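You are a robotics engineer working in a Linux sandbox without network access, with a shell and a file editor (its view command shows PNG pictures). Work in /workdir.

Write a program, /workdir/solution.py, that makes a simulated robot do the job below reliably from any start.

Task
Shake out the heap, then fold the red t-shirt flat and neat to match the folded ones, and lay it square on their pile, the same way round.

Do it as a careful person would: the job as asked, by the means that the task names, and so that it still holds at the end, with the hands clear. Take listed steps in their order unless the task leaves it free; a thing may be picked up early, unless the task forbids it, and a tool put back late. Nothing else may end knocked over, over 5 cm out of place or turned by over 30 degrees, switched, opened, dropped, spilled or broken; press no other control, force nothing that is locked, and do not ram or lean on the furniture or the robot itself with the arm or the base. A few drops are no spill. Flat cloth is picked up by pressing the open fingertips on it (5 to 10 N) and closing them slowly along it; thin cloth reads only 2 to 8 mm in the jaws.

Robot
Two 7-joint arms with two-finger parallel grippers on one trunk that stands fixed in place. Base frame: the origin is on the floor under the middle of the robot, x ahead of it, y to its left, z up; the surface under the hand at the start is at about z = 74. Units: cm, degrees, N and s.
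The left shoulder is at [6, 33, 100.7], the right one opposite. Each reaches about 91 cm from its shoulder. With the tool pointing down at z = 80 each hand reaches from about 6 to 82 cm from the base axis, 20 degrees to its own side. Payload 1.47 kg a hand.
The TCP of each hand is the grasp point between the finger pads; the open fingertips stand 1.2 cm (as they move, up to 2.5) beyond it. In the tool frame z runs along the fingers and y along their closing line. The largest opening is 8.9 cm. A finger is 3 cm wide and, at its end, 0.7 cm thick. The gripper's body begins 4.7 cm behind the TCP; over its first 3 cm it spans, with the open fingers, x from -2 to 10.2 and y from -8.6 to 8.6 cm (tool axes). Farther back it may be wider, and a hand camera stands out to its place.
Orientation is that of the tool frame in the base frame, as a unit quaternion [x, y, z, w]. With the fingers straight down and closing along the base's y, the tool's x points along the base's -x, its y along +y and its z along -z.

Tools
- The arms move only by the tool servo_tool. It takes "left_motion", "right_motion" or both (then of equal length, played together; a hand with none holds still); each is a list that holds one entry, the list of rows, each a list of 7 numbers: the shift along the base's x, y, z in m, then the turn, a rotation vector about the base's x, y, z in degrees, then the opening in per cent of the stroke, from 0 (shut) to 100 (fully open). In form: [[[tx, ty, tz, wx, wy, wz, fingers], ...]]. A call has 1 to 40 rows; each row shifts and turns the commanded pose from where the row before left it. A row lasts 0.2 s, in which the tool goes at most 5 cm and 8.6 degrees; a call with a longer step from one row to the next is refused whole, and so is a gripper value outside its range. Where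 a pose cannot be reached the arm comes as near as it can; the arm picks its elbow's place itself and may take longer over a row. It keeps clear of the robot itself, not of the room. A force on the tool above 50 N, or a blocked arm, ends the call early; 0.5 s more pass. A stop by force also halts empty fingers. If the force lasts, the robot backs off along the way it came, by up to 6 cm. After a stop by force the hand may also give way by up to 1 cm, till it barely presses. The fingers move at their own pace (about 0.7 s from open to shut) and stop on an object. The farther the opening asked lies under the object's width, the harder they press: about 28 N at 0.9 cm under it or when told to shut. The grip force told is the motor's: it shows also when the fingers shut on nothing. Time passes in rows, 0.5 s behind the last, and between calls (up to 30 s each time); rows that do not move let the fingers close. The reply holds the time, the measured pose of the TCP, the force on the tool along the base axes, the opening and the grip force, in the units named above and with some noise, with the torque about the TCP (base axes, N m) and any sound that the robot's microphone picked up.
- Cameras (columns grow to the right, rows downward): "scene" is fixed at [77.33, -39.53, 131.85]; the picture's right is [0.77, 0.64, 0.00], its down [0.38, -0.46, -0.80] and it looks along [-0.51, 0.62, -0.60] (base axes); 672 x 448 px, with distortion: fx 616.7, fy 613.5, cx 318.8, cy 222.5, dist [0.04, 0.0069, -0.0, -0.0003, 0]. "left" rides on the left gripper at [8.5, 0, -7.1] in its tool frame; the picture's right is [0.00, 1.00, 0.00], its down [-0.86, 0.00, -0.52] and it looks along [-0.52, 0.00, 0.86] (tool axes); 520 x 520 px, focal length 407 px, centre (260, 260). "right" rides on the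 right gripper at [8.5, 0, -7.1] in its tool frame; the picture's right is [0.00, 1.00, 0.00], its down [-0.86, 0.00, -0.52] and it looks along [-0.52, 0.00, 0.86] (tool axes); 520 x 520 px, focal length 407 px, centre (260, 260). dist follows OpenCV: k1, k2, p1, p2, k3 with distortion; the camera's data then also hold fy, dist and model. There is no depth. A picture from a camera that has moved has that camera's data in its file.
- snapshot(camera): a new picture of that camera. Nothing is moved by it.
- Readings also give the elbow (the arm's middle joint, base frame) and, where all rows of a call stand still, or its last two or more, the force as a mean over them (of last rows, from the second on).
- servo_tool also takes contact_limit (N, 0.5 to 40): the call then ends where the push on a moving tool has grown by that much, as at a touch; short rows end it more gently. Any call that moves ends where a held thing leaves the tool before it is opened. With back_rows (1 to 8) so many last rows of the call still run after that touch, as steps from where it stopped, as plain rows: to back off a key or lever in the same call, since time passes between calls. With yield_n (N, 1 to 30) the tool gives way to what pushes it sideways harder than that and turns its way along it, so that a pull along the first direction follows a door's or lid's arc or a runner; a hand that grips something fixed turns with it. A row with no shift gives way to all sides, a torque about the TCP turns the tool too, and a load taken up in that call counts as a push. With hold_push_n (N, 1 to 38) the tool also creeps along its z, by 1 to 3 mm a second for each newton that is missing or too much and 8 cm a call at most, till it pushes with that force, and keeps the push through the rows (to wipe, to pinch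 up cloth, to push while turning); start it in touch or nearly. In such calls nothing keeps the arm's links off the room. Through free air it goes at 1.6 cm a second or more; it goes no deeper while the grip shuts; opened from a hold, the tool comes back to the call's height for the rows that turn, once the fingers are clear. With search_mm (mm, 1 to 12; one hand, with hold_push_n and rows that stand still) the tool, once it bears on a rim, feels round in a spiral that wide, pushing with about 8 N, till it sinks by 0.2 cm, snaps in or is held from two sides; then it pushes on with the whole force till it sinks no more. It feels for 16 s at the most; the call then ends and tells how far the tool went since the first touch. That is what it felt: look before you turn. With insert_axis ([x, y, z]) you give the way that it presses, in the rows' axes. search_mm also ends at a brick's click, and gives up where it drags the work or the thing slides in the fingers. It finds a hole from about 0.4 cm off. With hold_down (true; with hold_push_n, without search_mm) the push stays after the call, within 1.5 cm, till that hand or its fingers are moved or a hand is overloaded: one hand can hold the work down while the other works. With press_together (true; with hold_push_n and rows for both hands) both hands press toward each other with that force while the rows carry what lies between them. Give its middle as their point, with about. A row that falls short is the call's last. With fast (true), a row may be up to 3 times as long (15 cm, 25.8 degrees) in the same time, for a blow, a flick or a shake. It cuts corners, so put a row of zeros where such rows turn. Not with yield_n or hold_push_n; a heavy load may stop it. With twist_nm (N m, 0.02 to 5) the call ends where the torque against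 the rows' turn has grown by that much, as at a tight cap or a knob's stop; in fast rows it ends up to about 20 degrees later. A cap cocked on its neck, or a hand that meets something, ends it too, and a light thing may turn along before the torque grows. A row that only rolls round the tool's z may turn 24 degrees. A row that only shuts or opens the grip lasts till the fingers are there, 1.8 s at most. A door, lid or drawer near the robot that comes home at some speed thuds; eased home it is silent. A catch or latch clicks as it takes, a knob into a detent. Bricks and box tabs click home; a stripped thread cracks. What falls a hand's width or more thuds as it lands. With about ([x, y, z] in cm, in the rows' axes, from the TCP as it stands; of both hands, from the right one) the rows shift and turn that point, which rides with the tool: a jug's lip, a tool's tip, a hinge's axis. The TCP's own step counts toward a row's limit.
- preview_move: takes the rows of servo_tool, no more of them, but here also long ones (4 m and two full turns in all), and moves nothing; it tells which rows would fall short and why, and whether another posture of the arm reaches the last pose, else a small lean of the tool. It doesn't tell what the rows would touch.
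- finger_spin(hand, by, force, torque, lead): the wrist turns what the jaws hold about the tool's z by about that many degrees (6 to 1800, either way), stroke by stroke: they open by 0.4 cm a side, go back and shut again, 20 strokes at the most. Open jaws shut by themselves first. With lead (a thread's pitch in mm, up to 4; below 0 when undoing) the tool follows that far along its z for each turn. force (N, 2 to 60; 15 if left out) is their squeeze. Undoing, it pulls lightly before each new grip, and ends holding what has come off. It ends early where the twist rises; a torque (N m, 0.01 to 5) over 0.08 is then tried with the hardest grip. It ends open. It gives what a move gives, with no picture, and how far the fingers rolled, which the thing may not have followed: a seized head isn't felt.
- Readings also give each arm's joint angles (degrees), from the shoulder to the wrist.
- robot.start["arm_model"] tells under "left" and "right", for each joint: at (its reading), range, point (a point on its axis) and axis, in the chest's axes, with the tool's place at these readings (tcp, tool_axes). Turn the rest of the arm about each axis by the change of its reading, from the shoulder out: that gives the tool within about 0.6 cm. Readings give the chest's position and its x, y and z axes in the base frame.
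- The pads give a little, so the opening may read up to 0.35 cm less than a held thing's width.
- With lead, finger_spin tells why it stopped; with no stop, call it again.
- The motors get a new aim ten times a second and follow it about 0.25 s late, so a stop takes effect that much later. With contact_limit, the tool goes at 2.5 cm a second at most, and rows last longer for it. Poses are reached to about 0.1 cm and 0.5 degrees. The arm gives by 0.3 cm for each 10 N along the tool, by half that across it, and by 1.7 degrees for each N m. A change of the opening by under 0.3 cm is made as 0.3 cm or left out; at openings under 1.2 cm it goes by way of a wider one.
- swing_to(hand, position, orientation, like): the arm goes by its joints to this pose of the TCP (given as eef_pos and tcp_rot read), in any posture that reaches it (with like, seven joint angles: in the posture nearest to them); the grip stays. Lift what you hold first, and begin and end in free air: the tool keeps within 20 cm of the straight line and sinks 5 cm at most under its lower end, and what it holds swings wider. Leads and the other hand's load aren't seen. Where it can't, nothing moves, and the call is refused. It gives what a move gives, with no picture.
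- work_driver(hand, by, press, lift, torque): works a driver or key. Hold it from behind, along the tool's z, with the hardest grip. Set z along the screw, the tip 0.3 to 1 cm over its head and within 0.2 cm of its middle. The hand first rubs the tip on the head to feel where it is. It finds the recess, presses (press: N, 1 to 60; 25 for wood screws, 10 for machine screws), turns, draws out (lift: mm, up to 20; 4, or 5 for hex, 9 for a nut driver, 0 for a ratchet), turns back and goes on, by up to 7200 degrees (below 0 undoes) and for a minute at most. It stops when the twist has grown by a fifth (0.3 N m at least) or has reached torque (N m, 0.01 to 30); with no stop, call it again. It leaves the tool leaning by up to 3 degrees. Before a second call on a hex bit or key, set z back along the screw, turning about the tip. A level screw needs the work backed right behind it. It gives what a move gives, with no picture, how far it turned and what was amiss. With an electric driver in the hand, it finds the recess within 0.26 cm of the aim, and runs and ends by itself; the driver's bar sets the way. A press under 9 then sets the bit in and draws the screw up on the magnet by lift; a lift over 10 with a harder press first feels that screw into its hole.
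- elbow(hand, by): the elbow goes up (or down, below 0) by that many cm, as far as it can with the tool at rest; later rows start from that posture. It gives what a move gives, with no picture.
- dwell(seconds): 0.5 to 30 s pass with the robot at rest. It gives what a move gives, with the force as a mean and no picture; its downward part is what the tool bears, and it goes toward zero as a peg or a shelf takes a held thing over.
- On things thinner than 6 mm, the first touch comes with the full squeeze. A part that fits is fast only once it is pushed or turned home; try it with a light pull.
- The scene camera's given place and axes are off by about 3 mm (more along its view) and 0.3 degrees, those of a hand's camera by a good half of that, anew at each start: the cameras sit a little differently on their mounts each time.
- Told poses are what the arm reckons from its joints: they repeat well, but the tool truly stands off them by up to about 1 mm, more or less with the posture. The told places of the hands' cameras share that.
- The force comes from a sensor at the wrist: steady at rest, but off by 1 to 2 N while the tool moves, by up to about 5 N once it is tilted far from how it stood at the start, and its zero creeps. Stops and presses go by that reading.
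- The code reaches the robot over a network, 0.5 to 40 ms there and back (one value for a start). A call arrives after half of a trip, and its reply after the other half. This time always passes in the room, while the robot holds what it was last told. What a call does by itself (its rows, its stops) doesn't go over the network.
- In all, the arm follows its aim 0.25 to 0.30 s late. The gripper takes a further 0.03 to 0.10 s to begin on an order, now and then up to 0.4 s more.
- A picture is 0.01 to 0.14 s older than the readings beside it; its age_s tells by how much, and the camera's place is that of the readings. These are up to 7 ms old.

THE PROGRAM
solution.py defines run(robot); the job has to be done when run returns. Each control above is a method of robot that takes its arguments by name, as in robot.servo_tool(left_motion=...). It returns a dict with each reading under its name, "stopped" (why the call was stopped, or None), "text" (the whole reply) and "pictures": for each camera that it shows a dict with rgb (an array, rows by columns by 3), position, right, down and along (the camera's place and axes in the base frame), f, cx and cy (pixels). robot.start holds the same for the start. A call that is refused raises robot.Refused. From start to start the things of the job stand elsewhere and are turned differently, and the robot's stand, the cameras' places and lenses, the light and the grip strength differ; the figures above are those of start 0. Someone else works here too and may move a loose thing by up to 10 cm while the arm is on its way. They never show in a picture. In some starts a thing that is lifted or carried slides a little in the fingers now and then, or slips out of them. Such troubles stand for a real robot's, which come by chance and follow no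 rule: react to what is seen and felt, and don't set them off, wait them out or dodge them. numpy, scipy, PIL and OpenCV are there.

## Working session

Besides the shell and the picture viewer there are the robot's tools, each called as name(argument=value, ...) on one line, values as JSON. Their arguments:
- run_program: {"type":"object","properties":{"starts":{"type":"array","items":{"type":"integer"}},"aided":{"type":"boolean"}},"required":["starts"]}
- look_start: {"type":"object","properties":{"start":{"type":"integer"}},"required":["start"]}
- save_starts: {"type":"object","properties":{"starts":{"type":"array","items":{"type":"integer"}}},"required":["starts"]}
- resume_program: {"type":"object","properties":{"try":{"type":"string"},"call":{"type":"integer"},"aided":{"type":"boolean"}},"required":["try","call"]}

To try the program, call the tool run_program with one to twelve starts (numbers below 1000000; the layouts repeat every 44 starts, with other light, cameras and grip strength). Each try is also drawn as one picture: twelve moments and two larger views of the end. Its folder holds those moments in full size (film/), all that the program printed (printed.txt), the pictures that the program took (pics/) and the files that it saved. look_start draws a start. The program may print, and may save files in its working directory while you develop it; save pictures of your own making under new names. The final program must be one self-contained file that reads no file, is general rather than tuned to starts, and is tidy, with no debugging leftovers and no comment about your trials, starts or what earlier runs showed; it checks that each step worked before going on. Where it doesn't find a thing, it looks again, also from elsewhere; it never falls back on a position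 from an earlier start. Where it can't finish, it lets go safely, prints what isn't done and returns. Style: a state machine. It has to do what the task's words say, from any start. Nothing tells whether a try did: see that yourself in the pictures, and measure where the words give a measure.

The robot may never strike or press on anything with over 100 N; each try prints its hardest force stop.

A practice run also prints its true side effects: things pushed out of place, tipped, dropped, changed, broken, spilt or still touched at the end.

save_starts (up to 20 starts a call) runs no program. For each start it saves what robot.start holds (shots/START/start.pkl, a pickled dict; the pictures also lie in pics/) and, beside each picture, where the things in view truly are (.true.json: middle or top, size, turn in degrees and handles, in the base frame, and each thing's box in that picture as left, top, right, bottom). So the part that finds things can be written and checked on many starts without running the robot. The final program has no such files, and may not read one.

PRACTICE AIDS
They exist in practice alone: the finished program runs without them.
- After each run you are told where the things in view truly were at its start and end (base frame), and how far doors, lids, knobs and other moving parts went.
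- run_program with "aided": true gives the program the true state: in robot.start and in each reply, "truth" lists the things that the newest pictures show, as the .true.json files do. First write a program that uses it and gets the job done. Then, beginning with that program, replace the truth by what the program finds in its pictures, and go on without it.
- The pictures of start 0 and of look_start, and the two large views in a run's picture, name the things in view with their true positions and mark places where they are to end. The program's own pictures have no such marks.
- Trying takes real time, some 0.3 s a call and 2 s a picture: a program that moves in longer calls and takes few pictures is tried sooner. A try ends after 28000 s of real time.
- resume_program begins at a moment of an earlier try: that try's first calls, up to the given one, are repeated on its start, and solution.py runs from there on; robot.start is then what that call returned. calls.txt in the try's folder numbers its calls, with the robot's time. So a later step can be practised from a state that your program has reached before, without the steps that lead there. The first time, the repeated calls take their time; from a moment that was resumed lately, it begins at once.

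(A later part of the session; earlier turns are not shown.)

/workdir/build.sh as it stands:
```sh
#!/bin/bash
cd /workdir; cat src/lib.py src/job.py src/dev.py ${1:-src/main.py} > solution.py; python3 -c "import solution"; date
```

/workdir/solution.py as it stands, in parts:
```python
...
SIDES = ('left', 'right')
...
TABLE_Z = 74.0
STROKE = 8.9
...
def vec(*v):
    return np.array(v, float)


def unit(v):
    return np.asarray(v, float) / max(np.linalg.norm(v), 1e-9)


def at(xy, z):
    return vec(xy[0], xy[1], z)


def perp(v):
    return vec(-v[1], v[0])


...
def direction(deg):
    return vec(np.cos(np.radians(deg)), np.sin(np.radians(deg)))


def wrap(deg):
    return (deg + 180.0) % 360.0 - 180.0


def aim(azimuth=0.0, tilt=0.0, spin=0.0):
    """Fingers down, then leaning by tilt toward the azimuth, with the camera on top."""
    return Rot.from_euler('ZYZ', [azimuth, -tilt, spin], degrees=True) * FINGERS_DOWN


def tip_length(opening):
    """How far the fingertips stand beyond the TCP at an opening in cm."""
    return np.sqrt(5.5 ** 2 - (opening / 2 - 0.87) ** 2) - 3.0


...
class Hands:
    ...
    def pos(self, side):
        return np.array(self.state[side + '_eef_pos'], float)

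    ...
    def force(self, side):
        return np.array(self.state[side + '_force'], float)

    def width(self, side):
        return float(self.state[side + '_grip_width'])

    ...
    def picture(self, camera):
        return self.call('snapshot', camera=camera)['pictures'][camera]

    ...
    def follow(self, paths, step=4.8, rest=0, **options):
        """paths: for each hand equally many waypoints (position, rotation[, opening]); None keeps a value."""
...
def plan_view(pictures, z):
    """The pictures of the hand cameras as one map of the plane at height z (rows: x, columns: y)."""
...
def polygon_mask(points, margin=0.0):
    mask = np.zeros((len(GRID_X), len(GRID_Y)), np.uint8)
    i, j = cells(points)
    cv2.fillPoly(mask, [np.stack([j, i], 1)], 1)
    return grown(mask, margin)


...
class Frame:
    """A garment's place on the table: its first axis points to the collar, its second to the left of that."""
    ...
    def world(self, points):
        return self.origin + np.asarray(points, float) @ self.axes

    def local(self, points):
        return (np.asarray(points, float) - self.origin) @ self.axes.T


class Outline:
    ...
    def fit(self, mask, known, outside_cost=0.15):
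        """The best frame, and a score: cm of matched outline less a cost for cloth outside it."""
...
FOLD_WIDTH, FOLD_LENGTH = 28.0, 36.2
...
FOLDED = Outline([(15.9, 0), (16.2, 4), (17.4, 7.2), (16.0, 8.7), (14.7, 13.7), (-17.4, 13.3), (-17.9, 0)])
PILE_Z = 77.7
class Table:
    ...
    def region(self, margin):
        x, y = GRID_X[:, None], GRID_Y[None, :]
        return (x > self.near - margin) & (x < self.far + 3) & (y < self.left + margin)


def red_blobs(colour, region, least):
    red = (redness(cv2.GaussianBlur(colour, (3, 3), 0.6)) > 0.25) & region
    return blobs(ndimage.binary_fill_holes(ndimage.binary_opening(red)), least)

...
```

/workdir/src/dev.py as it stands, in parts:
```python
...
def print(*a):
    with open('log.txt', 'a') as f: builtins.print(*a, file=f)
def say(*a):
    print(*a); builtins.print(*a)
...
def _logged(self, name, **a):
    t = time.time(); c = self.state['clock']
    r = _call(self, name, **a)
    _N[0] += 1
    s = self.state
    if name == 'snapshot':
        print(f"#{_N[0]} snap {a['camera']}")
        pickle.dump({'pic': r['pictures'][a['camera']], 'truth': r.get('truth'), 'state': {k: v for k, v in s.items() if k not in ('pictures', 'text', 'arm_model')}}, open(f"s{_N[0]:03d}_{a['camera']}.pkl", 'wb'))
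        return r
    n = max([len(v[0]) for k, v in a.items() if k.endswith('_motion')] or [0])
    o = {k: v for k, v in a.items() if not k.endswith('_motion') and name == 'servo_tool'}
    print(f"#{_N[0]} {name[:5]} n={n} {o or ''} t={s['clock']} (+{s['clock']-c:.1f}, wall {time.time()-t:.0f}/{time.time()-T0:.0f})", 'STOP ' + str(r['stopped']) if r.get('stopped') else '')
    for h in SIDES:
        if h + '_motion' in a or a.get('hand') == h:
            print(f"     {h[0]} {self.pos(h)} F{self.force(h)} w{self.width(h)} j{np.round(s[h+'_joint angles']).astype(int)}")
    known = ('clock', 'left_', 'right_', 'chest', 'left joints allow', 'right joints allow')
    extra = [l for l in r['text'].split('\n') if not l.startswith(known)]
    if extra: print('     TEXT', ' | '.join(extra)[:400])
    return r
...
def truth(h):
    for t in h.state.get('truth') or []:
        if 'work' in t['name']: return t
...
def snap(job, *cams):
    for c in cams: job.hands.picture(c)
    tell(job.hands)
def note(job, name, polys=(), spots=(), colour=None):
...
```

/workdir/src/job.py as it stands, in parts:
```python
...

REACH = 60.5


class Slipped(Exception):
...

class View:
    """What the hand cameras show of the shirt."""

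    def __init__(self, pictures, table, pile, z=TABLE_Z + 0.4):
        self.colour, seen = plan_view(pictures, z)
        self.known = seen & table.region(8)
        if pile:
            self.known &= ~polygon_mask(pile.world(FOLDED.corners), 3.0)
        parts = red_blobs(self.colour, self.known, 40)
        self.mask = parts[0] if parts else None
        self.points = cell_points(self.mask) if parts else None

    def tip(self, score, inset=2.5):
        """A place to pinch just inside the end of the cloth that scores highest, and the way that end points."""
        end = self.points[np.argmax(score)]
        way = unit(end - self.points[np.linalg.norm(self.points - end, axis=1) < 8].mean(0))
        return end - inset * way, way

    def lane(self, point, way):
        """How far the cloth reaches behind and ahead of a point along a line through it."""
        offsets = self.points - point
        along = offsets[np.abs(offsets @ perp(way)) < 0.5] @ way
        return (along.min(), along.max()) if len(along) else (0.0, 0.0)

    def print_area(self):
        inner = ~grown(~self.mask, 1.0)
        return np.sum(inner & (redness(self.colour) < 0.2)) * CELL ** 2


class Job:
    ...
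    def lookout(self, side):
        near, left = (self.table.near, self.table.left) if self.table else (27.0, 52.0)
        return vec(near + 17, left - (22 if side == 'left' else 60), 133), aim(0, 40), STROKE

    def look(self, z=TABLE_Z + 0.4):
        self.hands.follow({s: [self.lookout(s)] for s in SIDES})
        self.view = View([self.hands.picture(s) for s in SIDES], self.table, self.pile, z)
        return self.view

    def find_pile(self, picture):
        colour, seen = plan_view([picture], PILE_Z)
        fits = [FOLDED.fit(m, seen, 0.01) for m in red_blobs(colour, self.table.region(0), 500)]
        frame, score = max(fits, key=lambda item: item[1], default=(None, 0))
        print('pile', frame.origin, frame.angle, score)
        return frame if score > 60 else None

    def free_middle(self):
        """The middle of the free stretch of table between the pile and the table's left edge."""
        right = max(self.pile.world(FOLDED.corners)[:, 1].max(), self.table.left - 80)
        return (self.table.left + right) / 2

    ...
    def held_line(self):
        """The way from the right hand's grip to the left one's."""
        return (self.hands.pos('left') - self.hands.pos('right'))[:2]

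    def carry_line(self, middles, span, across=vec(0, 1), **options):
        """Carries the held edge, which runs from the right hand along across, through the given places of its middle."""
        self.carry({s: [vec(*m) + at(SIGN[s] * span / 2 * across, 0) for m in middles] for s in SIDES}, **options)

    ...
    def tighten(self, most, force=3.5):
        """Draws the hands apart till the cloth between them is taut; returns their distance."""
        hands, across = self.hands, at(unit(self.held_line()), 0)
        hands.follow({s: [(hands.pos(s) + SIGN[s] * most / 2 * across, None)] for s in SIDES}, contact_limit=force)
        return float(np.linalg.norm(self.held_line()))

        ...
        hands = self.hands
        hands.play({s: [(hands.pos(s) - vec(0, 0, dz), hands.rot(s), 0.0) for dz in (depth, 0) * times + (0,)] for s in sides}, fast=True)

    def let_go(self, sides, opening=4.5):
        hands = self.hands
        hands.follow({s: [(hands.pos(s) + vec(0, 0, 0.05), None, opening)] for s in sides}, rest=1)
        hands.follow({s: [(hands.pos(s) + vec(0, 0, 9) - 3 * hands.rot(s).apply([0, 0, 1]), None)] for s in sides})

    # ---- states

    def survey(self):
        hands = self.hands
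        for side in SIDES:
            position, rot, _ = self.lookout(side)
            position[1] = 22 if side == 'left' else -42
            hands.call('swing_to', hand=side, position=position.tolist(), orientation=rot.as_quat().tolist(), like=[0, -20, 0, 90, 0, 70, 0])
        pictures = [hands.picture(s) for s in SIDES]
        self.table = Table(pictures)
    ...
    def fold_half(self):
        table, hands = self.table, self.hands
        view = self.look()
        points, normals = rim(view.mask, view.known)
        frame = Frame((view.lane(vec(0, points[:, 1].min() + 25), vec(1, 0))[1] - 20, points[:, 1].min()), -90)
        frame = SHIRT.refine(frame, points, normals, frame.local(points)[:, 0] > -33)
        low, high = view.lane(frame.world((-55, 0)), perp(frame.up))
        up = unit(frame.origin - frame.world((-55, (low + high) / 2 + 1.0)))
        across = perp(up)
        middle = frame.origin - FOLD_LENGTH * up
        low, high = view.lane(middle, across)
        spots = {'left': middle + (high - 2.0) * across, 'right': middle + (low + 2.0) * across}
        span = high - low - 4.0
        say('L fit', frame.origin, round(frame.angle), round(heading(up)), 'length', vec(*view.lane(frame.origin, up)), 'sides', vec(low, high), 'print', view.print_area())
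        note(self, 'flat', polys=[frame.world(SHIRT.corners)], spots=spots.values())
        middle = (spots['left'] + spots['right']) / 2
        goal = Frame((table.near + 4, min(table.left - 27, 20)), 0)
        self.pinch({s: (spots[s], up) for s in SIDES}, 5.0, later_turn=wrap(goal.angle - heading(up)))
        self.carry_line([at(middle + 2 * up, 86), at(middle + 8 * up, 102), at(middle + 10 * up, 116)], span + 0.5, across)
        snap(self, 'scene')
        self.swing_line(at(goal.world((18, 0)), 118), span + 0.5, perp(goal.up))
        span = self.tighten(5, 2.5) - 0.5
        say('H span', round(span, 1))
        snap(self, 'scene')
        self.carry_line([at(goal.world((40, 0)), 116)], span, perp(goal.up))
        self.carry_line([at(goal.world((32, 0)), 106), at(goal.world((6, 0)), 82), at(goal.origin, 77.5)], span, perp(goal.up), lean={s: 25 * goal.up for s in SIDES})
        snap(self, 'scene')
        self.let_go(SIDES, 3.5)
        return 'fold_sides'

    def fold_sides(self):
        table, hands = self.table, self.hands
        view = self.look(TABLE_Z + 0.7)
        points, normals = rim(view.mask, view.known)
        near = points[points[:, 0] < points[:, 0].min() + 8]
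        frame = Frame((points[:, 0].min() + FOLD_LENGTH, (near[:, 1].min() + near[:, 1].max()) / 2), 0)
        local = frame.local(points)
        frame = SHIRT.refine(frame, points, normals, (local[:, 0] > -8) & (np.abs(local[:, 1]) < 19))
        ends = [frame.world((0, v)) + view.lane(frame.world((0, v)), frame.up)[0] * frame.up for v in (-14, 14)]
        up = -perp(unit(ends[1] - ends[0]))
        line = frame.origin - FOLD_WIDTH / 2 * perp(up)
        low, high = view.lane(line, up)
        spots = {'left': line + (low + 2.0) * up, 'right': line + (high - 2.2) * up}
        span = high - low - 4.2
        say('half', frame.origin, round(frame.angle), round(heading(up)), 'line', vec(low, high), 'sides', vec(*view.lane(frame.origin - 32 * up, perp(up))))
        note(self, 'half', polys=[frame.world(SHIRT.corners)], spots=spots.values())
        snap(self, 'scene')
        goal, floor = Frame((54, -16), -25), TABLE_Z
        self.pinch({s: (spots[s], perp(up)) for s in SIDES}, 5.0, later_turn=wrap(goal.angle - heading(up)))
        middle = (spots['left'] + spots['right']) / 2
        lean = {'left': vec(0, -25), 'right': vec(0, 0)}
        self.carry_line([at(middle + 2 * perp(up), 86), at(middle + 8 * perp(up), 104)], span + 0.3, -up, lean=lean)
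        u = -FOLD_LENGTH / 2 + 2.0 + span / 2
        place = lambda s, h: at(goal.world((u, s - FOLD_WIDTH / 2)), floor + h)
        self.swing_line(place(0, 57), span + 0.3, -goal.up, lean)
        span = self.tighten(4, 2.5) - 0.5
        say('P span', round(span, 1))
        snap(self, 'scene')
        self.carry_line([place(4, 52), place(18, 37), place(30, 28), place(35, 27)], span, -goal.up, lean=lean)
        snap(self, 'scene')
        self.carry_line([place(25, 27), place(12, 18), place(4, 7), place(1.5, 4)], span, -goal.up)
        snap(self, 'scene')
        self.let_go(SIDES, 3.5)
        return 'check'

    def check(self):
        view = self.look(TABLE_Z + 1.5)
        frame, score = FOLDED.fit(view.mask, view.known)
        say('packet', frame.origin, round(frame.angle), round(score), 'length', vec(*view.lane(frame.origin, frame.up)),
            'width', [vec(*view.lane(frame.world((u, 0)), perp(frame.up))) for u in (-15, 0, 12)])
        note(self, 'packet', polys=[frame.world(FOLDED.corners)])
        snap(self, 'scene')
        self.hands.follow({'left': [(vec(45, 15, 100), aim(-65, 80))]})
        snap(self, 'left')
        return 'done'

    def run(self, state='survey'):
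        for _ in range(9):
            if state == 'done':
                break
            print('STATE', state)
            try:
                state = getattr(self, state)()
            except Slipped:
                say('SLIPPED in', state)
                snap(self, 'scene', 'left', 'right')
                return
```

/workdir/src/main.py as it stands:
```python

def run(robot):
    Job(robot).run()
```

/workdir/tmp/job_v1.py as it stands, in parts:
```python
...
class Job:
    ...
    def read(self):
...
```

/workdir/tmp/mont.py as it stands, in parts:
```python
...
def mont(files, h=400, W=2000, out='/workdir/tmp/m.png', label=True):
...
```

View /workdir/tmp/m.png

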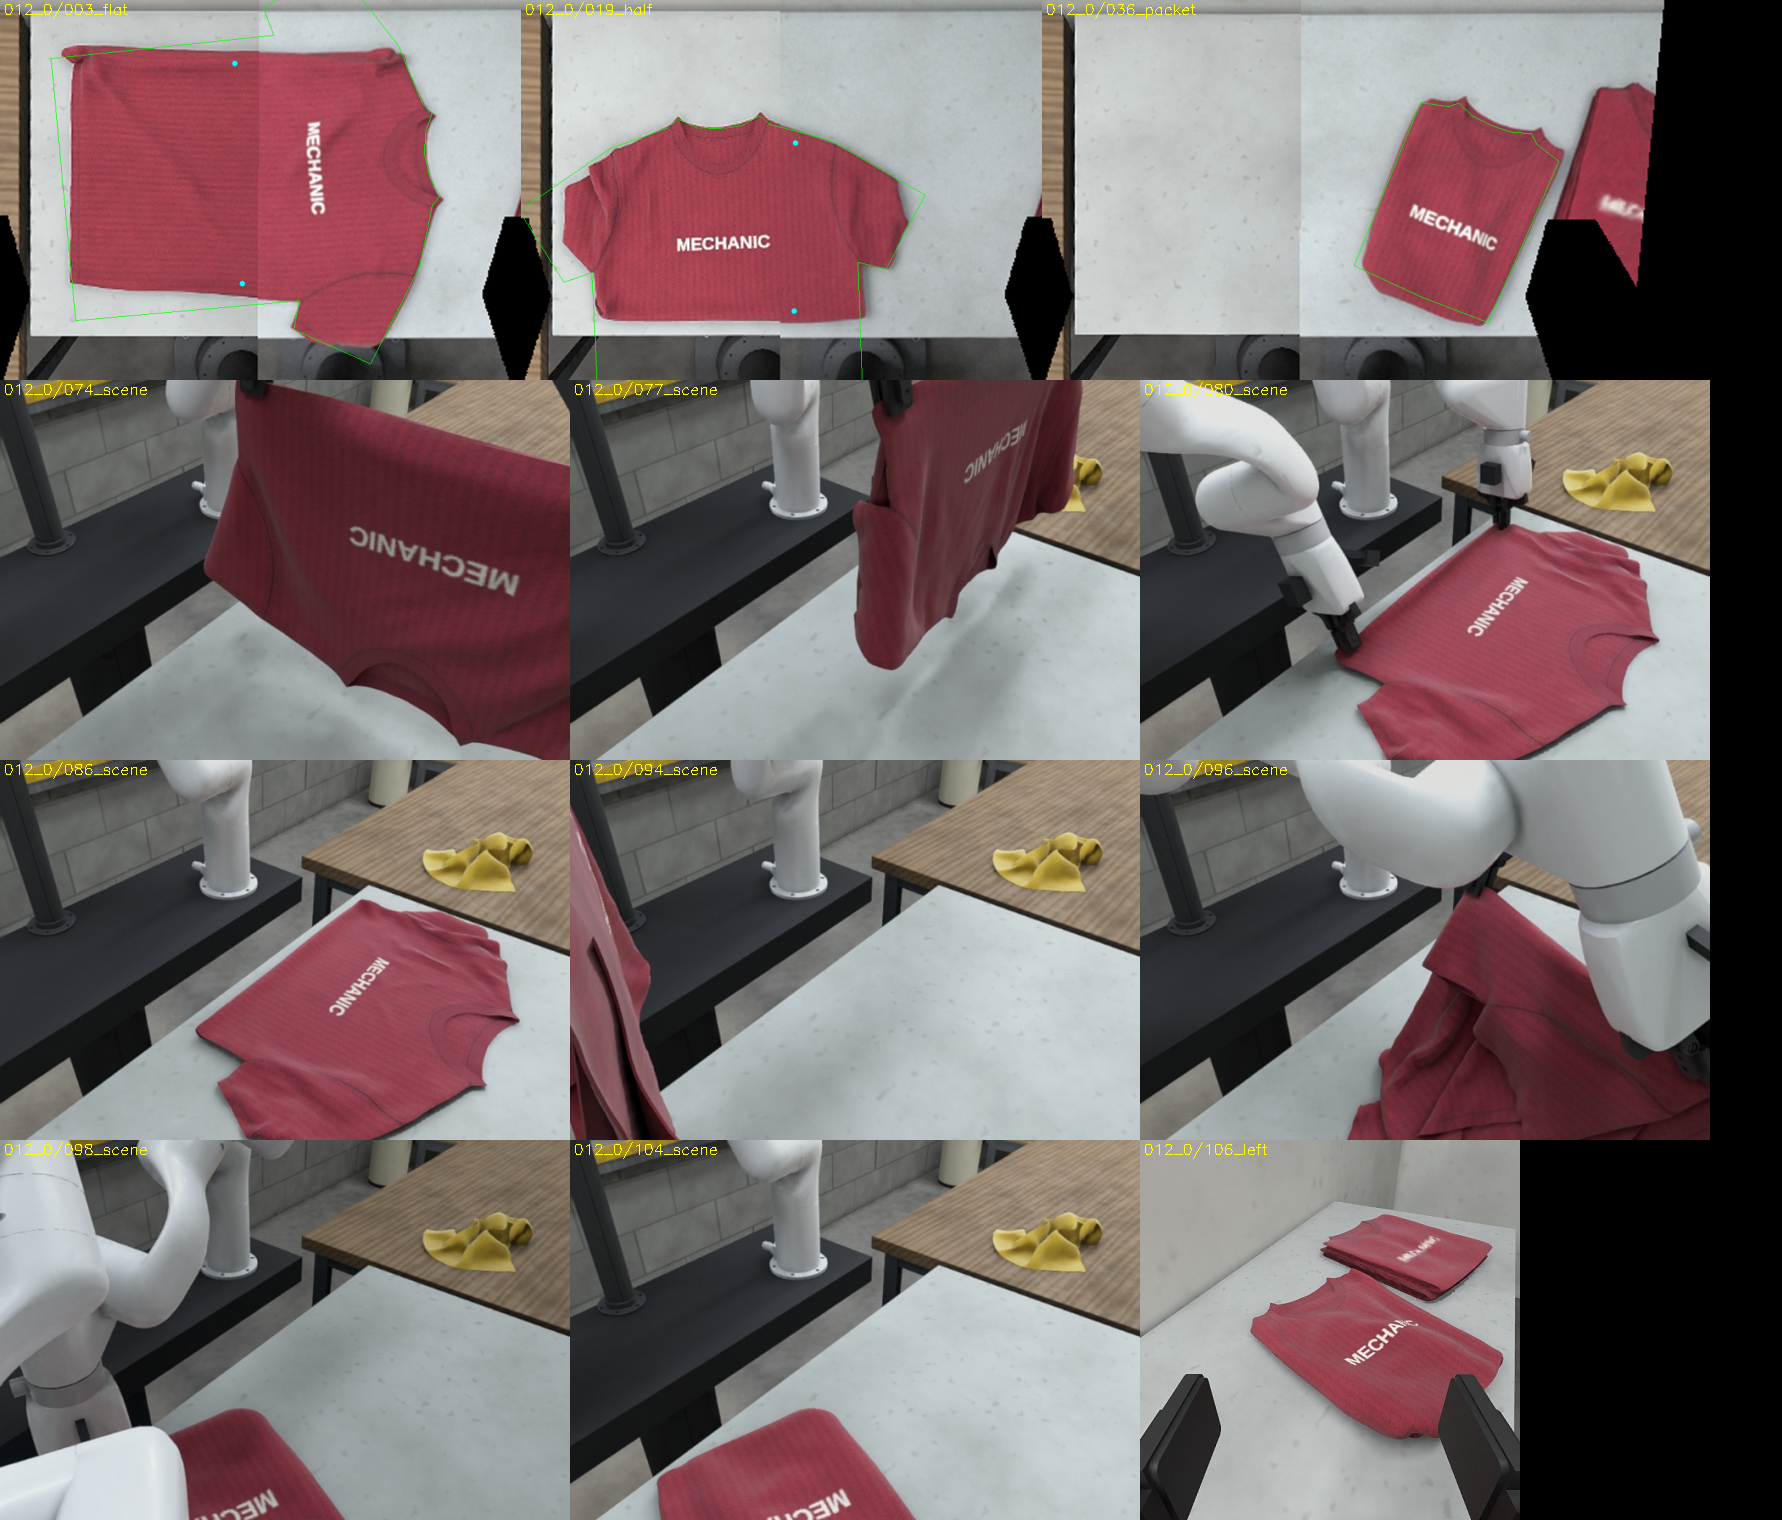

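```bash
cd /workdir; python3 - <<'E'
import cv2,sys,glob
sys.path.insert(0,'tmp'); import mont
l=cv2.imread(sorted(glob.glob('runs/012_start0/pics/*left.png'))[-1])[60:340,110:470]
r=cv2.imread(sorted(glob.glob('runs/012_start0/pics/*right.png'))[-1])[130:480,170:520]
f=cv2.imread('runs/012_start0/film.png')[600:]
mont.mont([cv2.resize(l,None,fx=2.5,fy=2.5,interpolation=cv2.INTER_CUBIC),cv2.resize(r,None,fx=2,fy=2,interpolation=cv2.INTER_CUBIC),cv2.imread('runs/012_start0/pics/096_scene.png'),cv2.imread('runs/012_start0/pics/094_scene.png')],600,1850)
E
```

```text
(no output)
```

View /workdir/tmp/m.png

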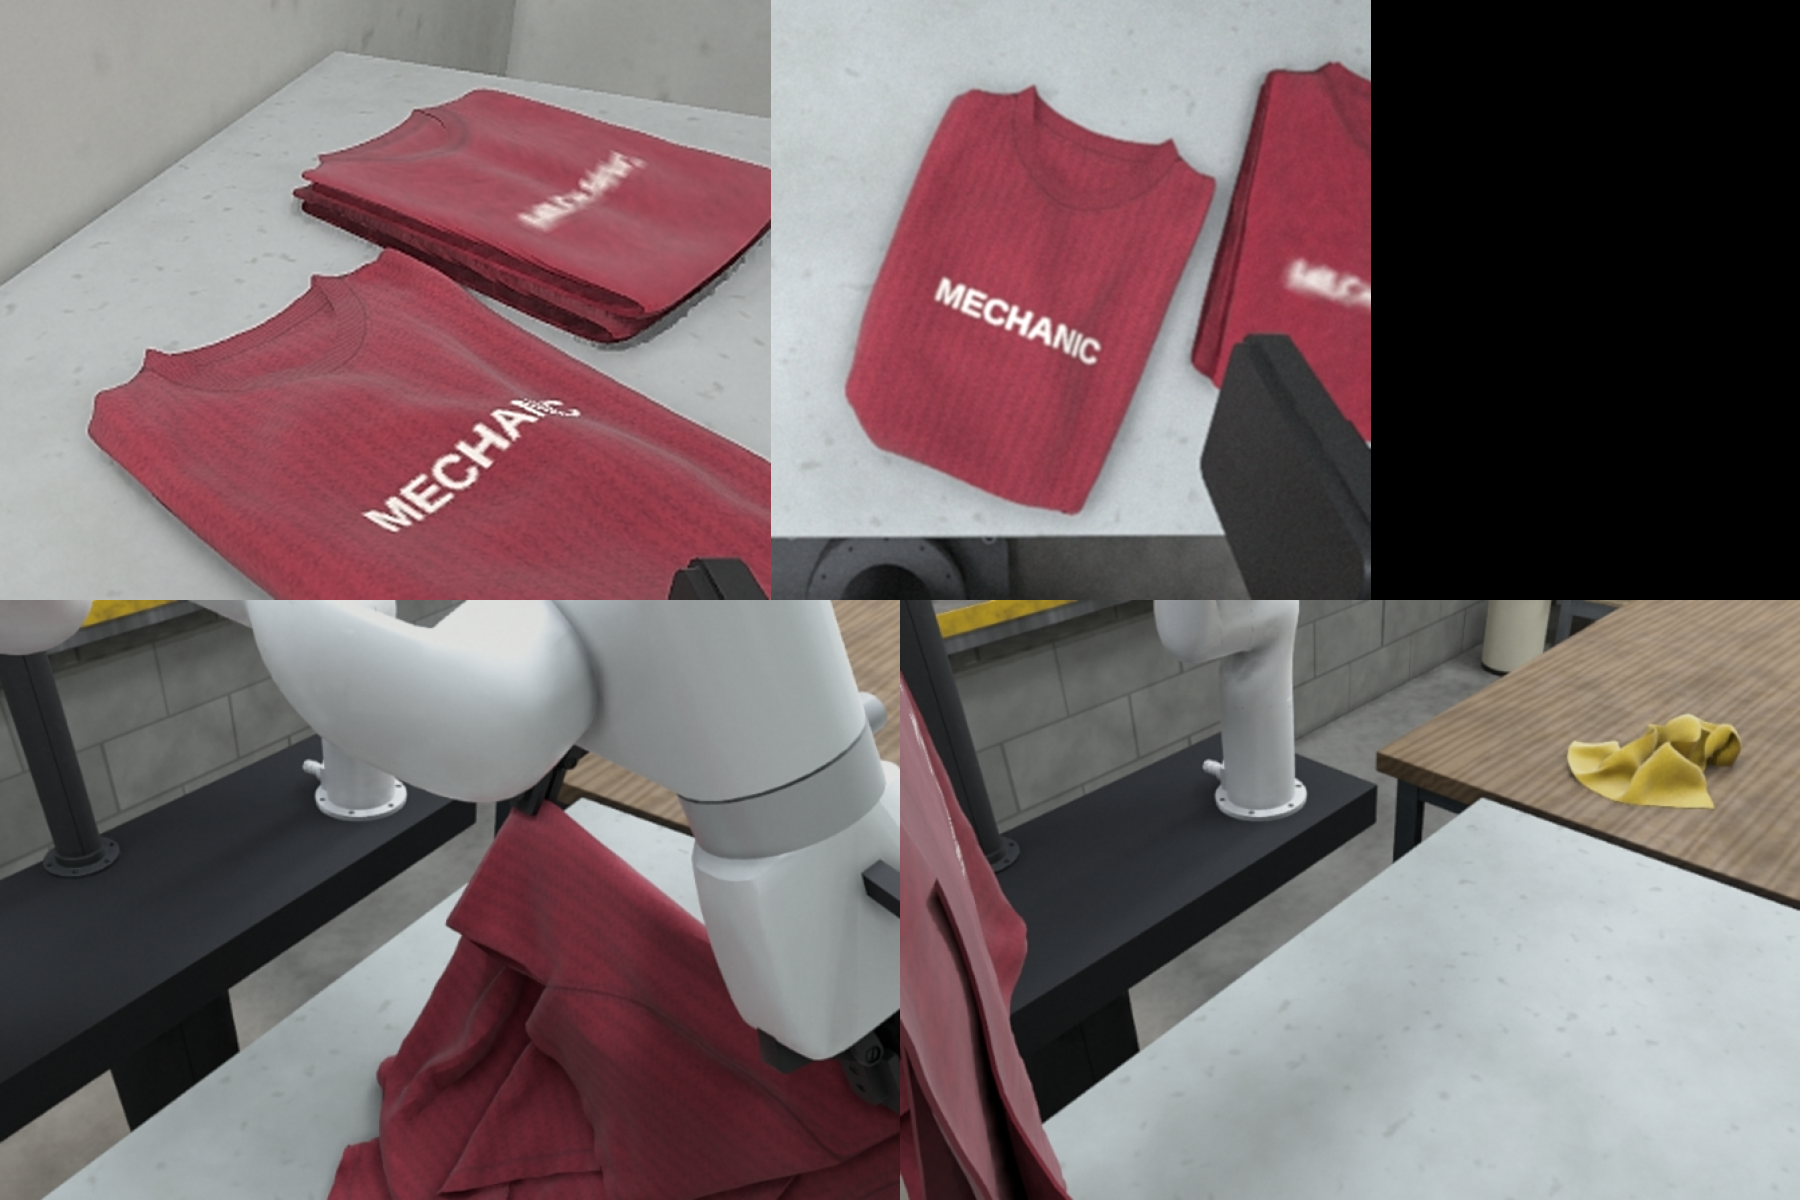

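```bash
cd /workdir; cp src/job.py tmp/job_v3.py; python3 - <<'E'
s=open('src/job.py').read()
s=s.replace("class View:",'''def plan_push(pile, goal):
    """The one push on an edge of the pile that takes it nearest to the goal: the place, its direction and the pile's poses on the way."""
    shift, turn = pile.local(goal.origin), np.radians(wrap(goal.angle - pile.angle))
    travel = np.arange(0.5, 34, 0.5)
    best = (np.inf,)
    for inward, depth, offsets in ((90, 14.2, range(-8, 12)), (-90, 14.2, range(-11, 9)), (0, 18.0, range(-7, 8)), (180, 17.5, [0])):
        for offset in offsets:
            place = offset * direction(inward + 90) - depth * direction(inward)
            for slant in range(-20, 21, 5):
                way = direction(inward + slant)
                angle = travel * (perp(place) @ way) / PILE_GYRATION ** 2
                chord = travel * np.sinc(angle / (2 * np.pi))
                moved = chord[:, None] * direction(inward + slant + np.degrees(angle) / 2).T
                cost = np.hypot(np.linalg.norm(moved - shift, axis=1), 12 * (angle - turn)) + 0.02 * abs(slant)
                k = int(np.argmin(cost))
                if cost[k] < best[0]:
                    best = (cost[k], place, inward, [Frame(pile.world(moved[i]), pile.angle + np.degrees(angle[i])) for i in range(k % 4, k + 1, 4)])
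    return best[1:]


class View:''')
s=s.replace("REACH = 60.5\n","REACH = 60.5\nPILE_GYRATION = 14.0\n")
a=s.index("    def find_pile("); b=s.index("    def free_middle")
s=s[:a]+'''    def find_pile(self, picture, z=PILE_Z):
        colour, seen = plan_view([picture], z)
        fits = [FOLDED.fit(m, seen, 0.005) for m in red_blobs(colour, self.table.region(6), 500)]
        frame, score = max(fits, key=lambda item: item[1], default=(None, 0))
        print('pile', frame.origin, frame.angle, score)
        note(self, 'pile', polys=[frame.world(FOLDED.corners)], colour=colour)
        return frame if score > 50 else None

    def look_at_pile(self, expected, z=PILE_Z):
        above = at(expected.origin - (6, 0), 133)
        self.hands.follow({'right': [(above, aim(0, 34), STROKE)]})
        return self.find_pile(self.hands.picture('right'), z)

'''+s[b:]
s=s.replace("    # ---- states\n",'''    def push_pile(self, goal):
        """One push with the open fingertips against the lowest shirt; returns where the pile should be then."""
        hands = self.hands
        place, inward, poses = plan_push(self.pile, goal)

        def stance(frame, gap, lift=0.0):
            rot = aim(frame.angle + inward, 20)
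            return at(frame.world(place - gap * direction(inward)), TABLE_Z + 0.9 + lift) - tip_length(STROKE) * rot.apply([0, 0, 1]), rot, STROKE

        above = stance(self.pile, 5.0, 14)
        yaw = wrap(self.pile.angle + inward)
        hands.follow({'right': [((hands.pos('right') + above[0]) / 2, aim(yaw / 2, 20)), above, stance(self.pile, 5.0)]})
        hands.follow({'right': [stance(frame, 1.4) for frame in [self.pile] + poses]}, step=2.2)
        hands.follow({'right': [stance(poses[-1], 4.0), stance(poses[-1], 4.5, 14), (stance(poses[-1], 4.5, 24)[0], aim(yaw / 2, 20))]})
        say('push', inward, place, '->', poses[-1].origin, round(poses[-1].angle))
        return poses[-1]

    def slide_pile(self, goal, z, near_enough):
        for _ in range(5):
            if np.linalg.norm(self.pile.origin - goal.origin) < near_enough and abs(wrap(self.pile.angle - goal.angle)) < 2.5 * near_enough:
                return True
            self.pile = self.look_at_pile(self.push_pile(goal), z)
            say('  at', self.pile.origin, round(self.pile.angle), 'goal', goal.origin, round(goal.angle))
        return False

    # ---- states
''')
s=s.replace("middle = frame.origin - FOLD_LENGTH * up\n","middle = frame.origin - (FOLD_LENGTH - 0.7) * up\n")
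s=s.replace("goal = Frame((table.near + 4, min(table.left - 27, 20)), 0)","goal = Frame((max(table.near + 4, 30), min(table.left - 26, 22)), 0)")
s=s.replace("""        self.carry_line([at(goal.world((40, 0)), 116)], span, perp(goal.up))
        self.carry_line([at(goal.world((32, 0)), 106), at(goal.world((6, 0)), 82), at(goal.origin, 77.5)], span, perp(goal.up), lean={s: 25 * goal.up for s in SIDES})
""","""        self.carry_line([at(goal.world((46, 0)), 115)], span, perp(goal.up))
        self.carry_line([at(goal.world((42, 0)), 106), at(goal.world((10, 0)), 82), at(goal.origin, 77.5)], span, perp(goal.up), lean={s: 25 * goal.up for s in SIDES})
""")
s=s.replace("""        self.let_go(SIDES, 3.5)
        return 'fold_sides'
""","""        self.let_go(SIDES, 3.5)
        return 'draw_pile'

    def draw_pile(self):
        view = self.look(TABLE_Z + 0.7)
        note(self, 'halved')
        self.home = self.pile = self.look_at_pile(self.pile)
        x = np.clip(self.table.near + 24, 50, 57)
        for y in range(-24, -45, -1):
            goal = Frame((x, y), -40)
            if not np.any(view.mask & polygon_mask(goal.world(FOLDED.corners), 3.5)):
                break
        self.slide_pile(goal, PILE_Z, 2.5)
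        return 'fold_sides'
""")
s=s.replace("line + (high - 2.2) * up}","line + (high - 2.6) * up}").replace("span = high - low - 4.2","span = high - low - 4.6")
s=s.replace("goal, floor = Frame((54, -16), -25), TABLE_Z","goal, floor = self.pile, PILE_Z + 0.2")
s=s.replace("u = -FOLD_LENGTH / 2 + 2.0 + span / 2","u = low / 2 * 1.0 + 2.0 + span / 2 - 0.2")
s=s.replace("""        span = self.tighten(4, 2.5) - 0.5
        say('P span', round(span, 1))
""","""        span += 0.3
        say('P', 'widths', hands.width('left'), hands.width('right'), 'pull', (hands.force('right') - hands.force('left'))[:2] @ unit(self.held_line()) / 2)
""")
a=s.index("    def check(self"); b=s.index("    def run(self")
s=s[:a]+'''    def check(self):
        hands, pile = self.hands, self.pile
        hands.follow({'left': [(vec(42, 15, 100), aim(-60, 80), STROKE)]})
        hands.follow({'right': [(at(pile.origin - (6, 0), 133), aim(0, 34), STROKE)]})
        view = self.view = View([hands.picture('right')], self.table, None, PILE_Z + 1.5)
        say('packet length', [vec(*view.lane(pile.world((0, v)), pile.up)) for v in (11, 7, -7, -11)],
            'width', [vec(*view.lane(pile.world((u, 0)), perp(pile.up))) for u in (-15, 0, 12)])
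        note(self, 'packet', polys=[pile.world(FOLDED.corners)])
        snap(self, 'left')
        say('truth top', (truth(hands) or {}).get('top_z'))
        hands.follow({'left': [self.lookout('left')]})
        return 'return_pile'

    def return_pile(self):
        self.slide_pile(self.home, PILE_Z + 1.2, 1.8)
        self.hands.follow({'left': [(vec(46, 5, 100), aim(-70, 80), STROKE)]})
        snap(self, 'left')
        return 'done'

'''+s[b:]
s=s.replace("for _ in range(9):","for _ in range(12):")
open('src/job.py','w').write(s)
s=open('src/dev.py').read()
s=s.replace("""j{np.round(s[h+'_joint angles']).astype(int)}")""","""j{np.round(s[h+'_joint angles']).astype(int)} e{np.round(s[h+'_elbow']).astype(int)}")""")
open('src/dev.py','w').write(s)
E
cat > tmp/t6.py <<'E'
import sys; sys.path[:0]=['/workdir']
from solution import *
import builtins
for h in [(56,-51,-16),(47,-39,4),(55,-40,21),(49,-54,17),(64,-45,-4),(60,-34,-12)]:
    for a,b in ((Frame(h[:2],h[2]),Frame((55,-33),-40)),(Frame((55,-33),-40),Frame(h[:2],h[2]))):
        out=[]
        for _ in range(5):
            if np.linalg.norm(a.origin-b.origin)<1.8 and abs(wrap(a.angle-b.angle))<4.5: break
            place,inward,poses=plan_push(a,b); a=poses[-1]; out.append((inward,place.round(0).tolist(),a.origin.round(0).tolist(),round(a.angle)))
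        builtins.print(h,out)
E
./build.sh; time python3 tmp/t6.py
```

```text
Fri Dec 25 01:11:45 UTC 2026
(56, -51, -16) [(90, [2.0, -14.0], [57.0, -33.0], -32), (180, [18.0, -0.0], [55.0, -32.0], -36)]
(56, -51, -16) [(-90, [-11.0, 14.0], [53.0, -51.0], -10), (0, [-18.0, 3.0], [56.0, -51.0], -16)]
(47, -39, 4) [(0, [-18.0, 7.0], [56.0, -38.0], -30), (90, [-2.0, -14.0], [57.0, -34.0], -38), (180, [18.0, -0.0], [55.0, -33.0], -40)]
(47, -39, 4) [(-90, [-9.0, 14.0], [49.0, -40.0], -1), (180, [18.0, -0.0], [47.0, -40.0], 2)]
(55, -40, 21) [(90, [-11.0, -14.0], [52.0, -30.0], -26), (0, [-18.0, 7.0], [56.0, -33.0], -35), (-90, [8.0, 14.0], [55.0, -33.0], -37)]
(55, -40, 21) [(-90, [-11.0, 14.0], [50.0, -42.0], 3), (0, [-18.0, -7.0], [56.0, -42.0], 15), (90, [8.0, -14.0], [55.0, -40.0], 20)]
(49, -54, 17) [(90, [-10.0, -14.0], [55.0, -33.0], -40)]
(49, -54, 17) [(-90, [-7.0, 14.0], [48.0, -54.0], 15)]
(64, -45, -4) [(90, [-0.0, -14.0], [62.0, -32.0], -22), (180, [18.0, -0.0], [55.0, -31.0], -36), (-90, [2.0, 14.0], [54.0, -33.0], -40)]
(64, -45, -4) [(0, [-18.0, -1.0], [66.0, -43.0], -9), (-90, [-3.0, 14.0], [65.0, -45.0], -4)]
(60, -34, -12) [(180, [18.0, -0.0], [54.0, -34.0], -23), (90, [-11.0, -14.0], [55.0, -32.0], -33), (-90, [8.0, 14.0], [55.0, -33.0], -38)]
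(60, -34, -12) [(0, [-18.0, -7.0], [59.0, -37.0], -22), (90, [8.0, -14.0], [61.0, -34.0], -14)]
real	0m0.600s
user	0m0.794s
sys	0m0.012s
```

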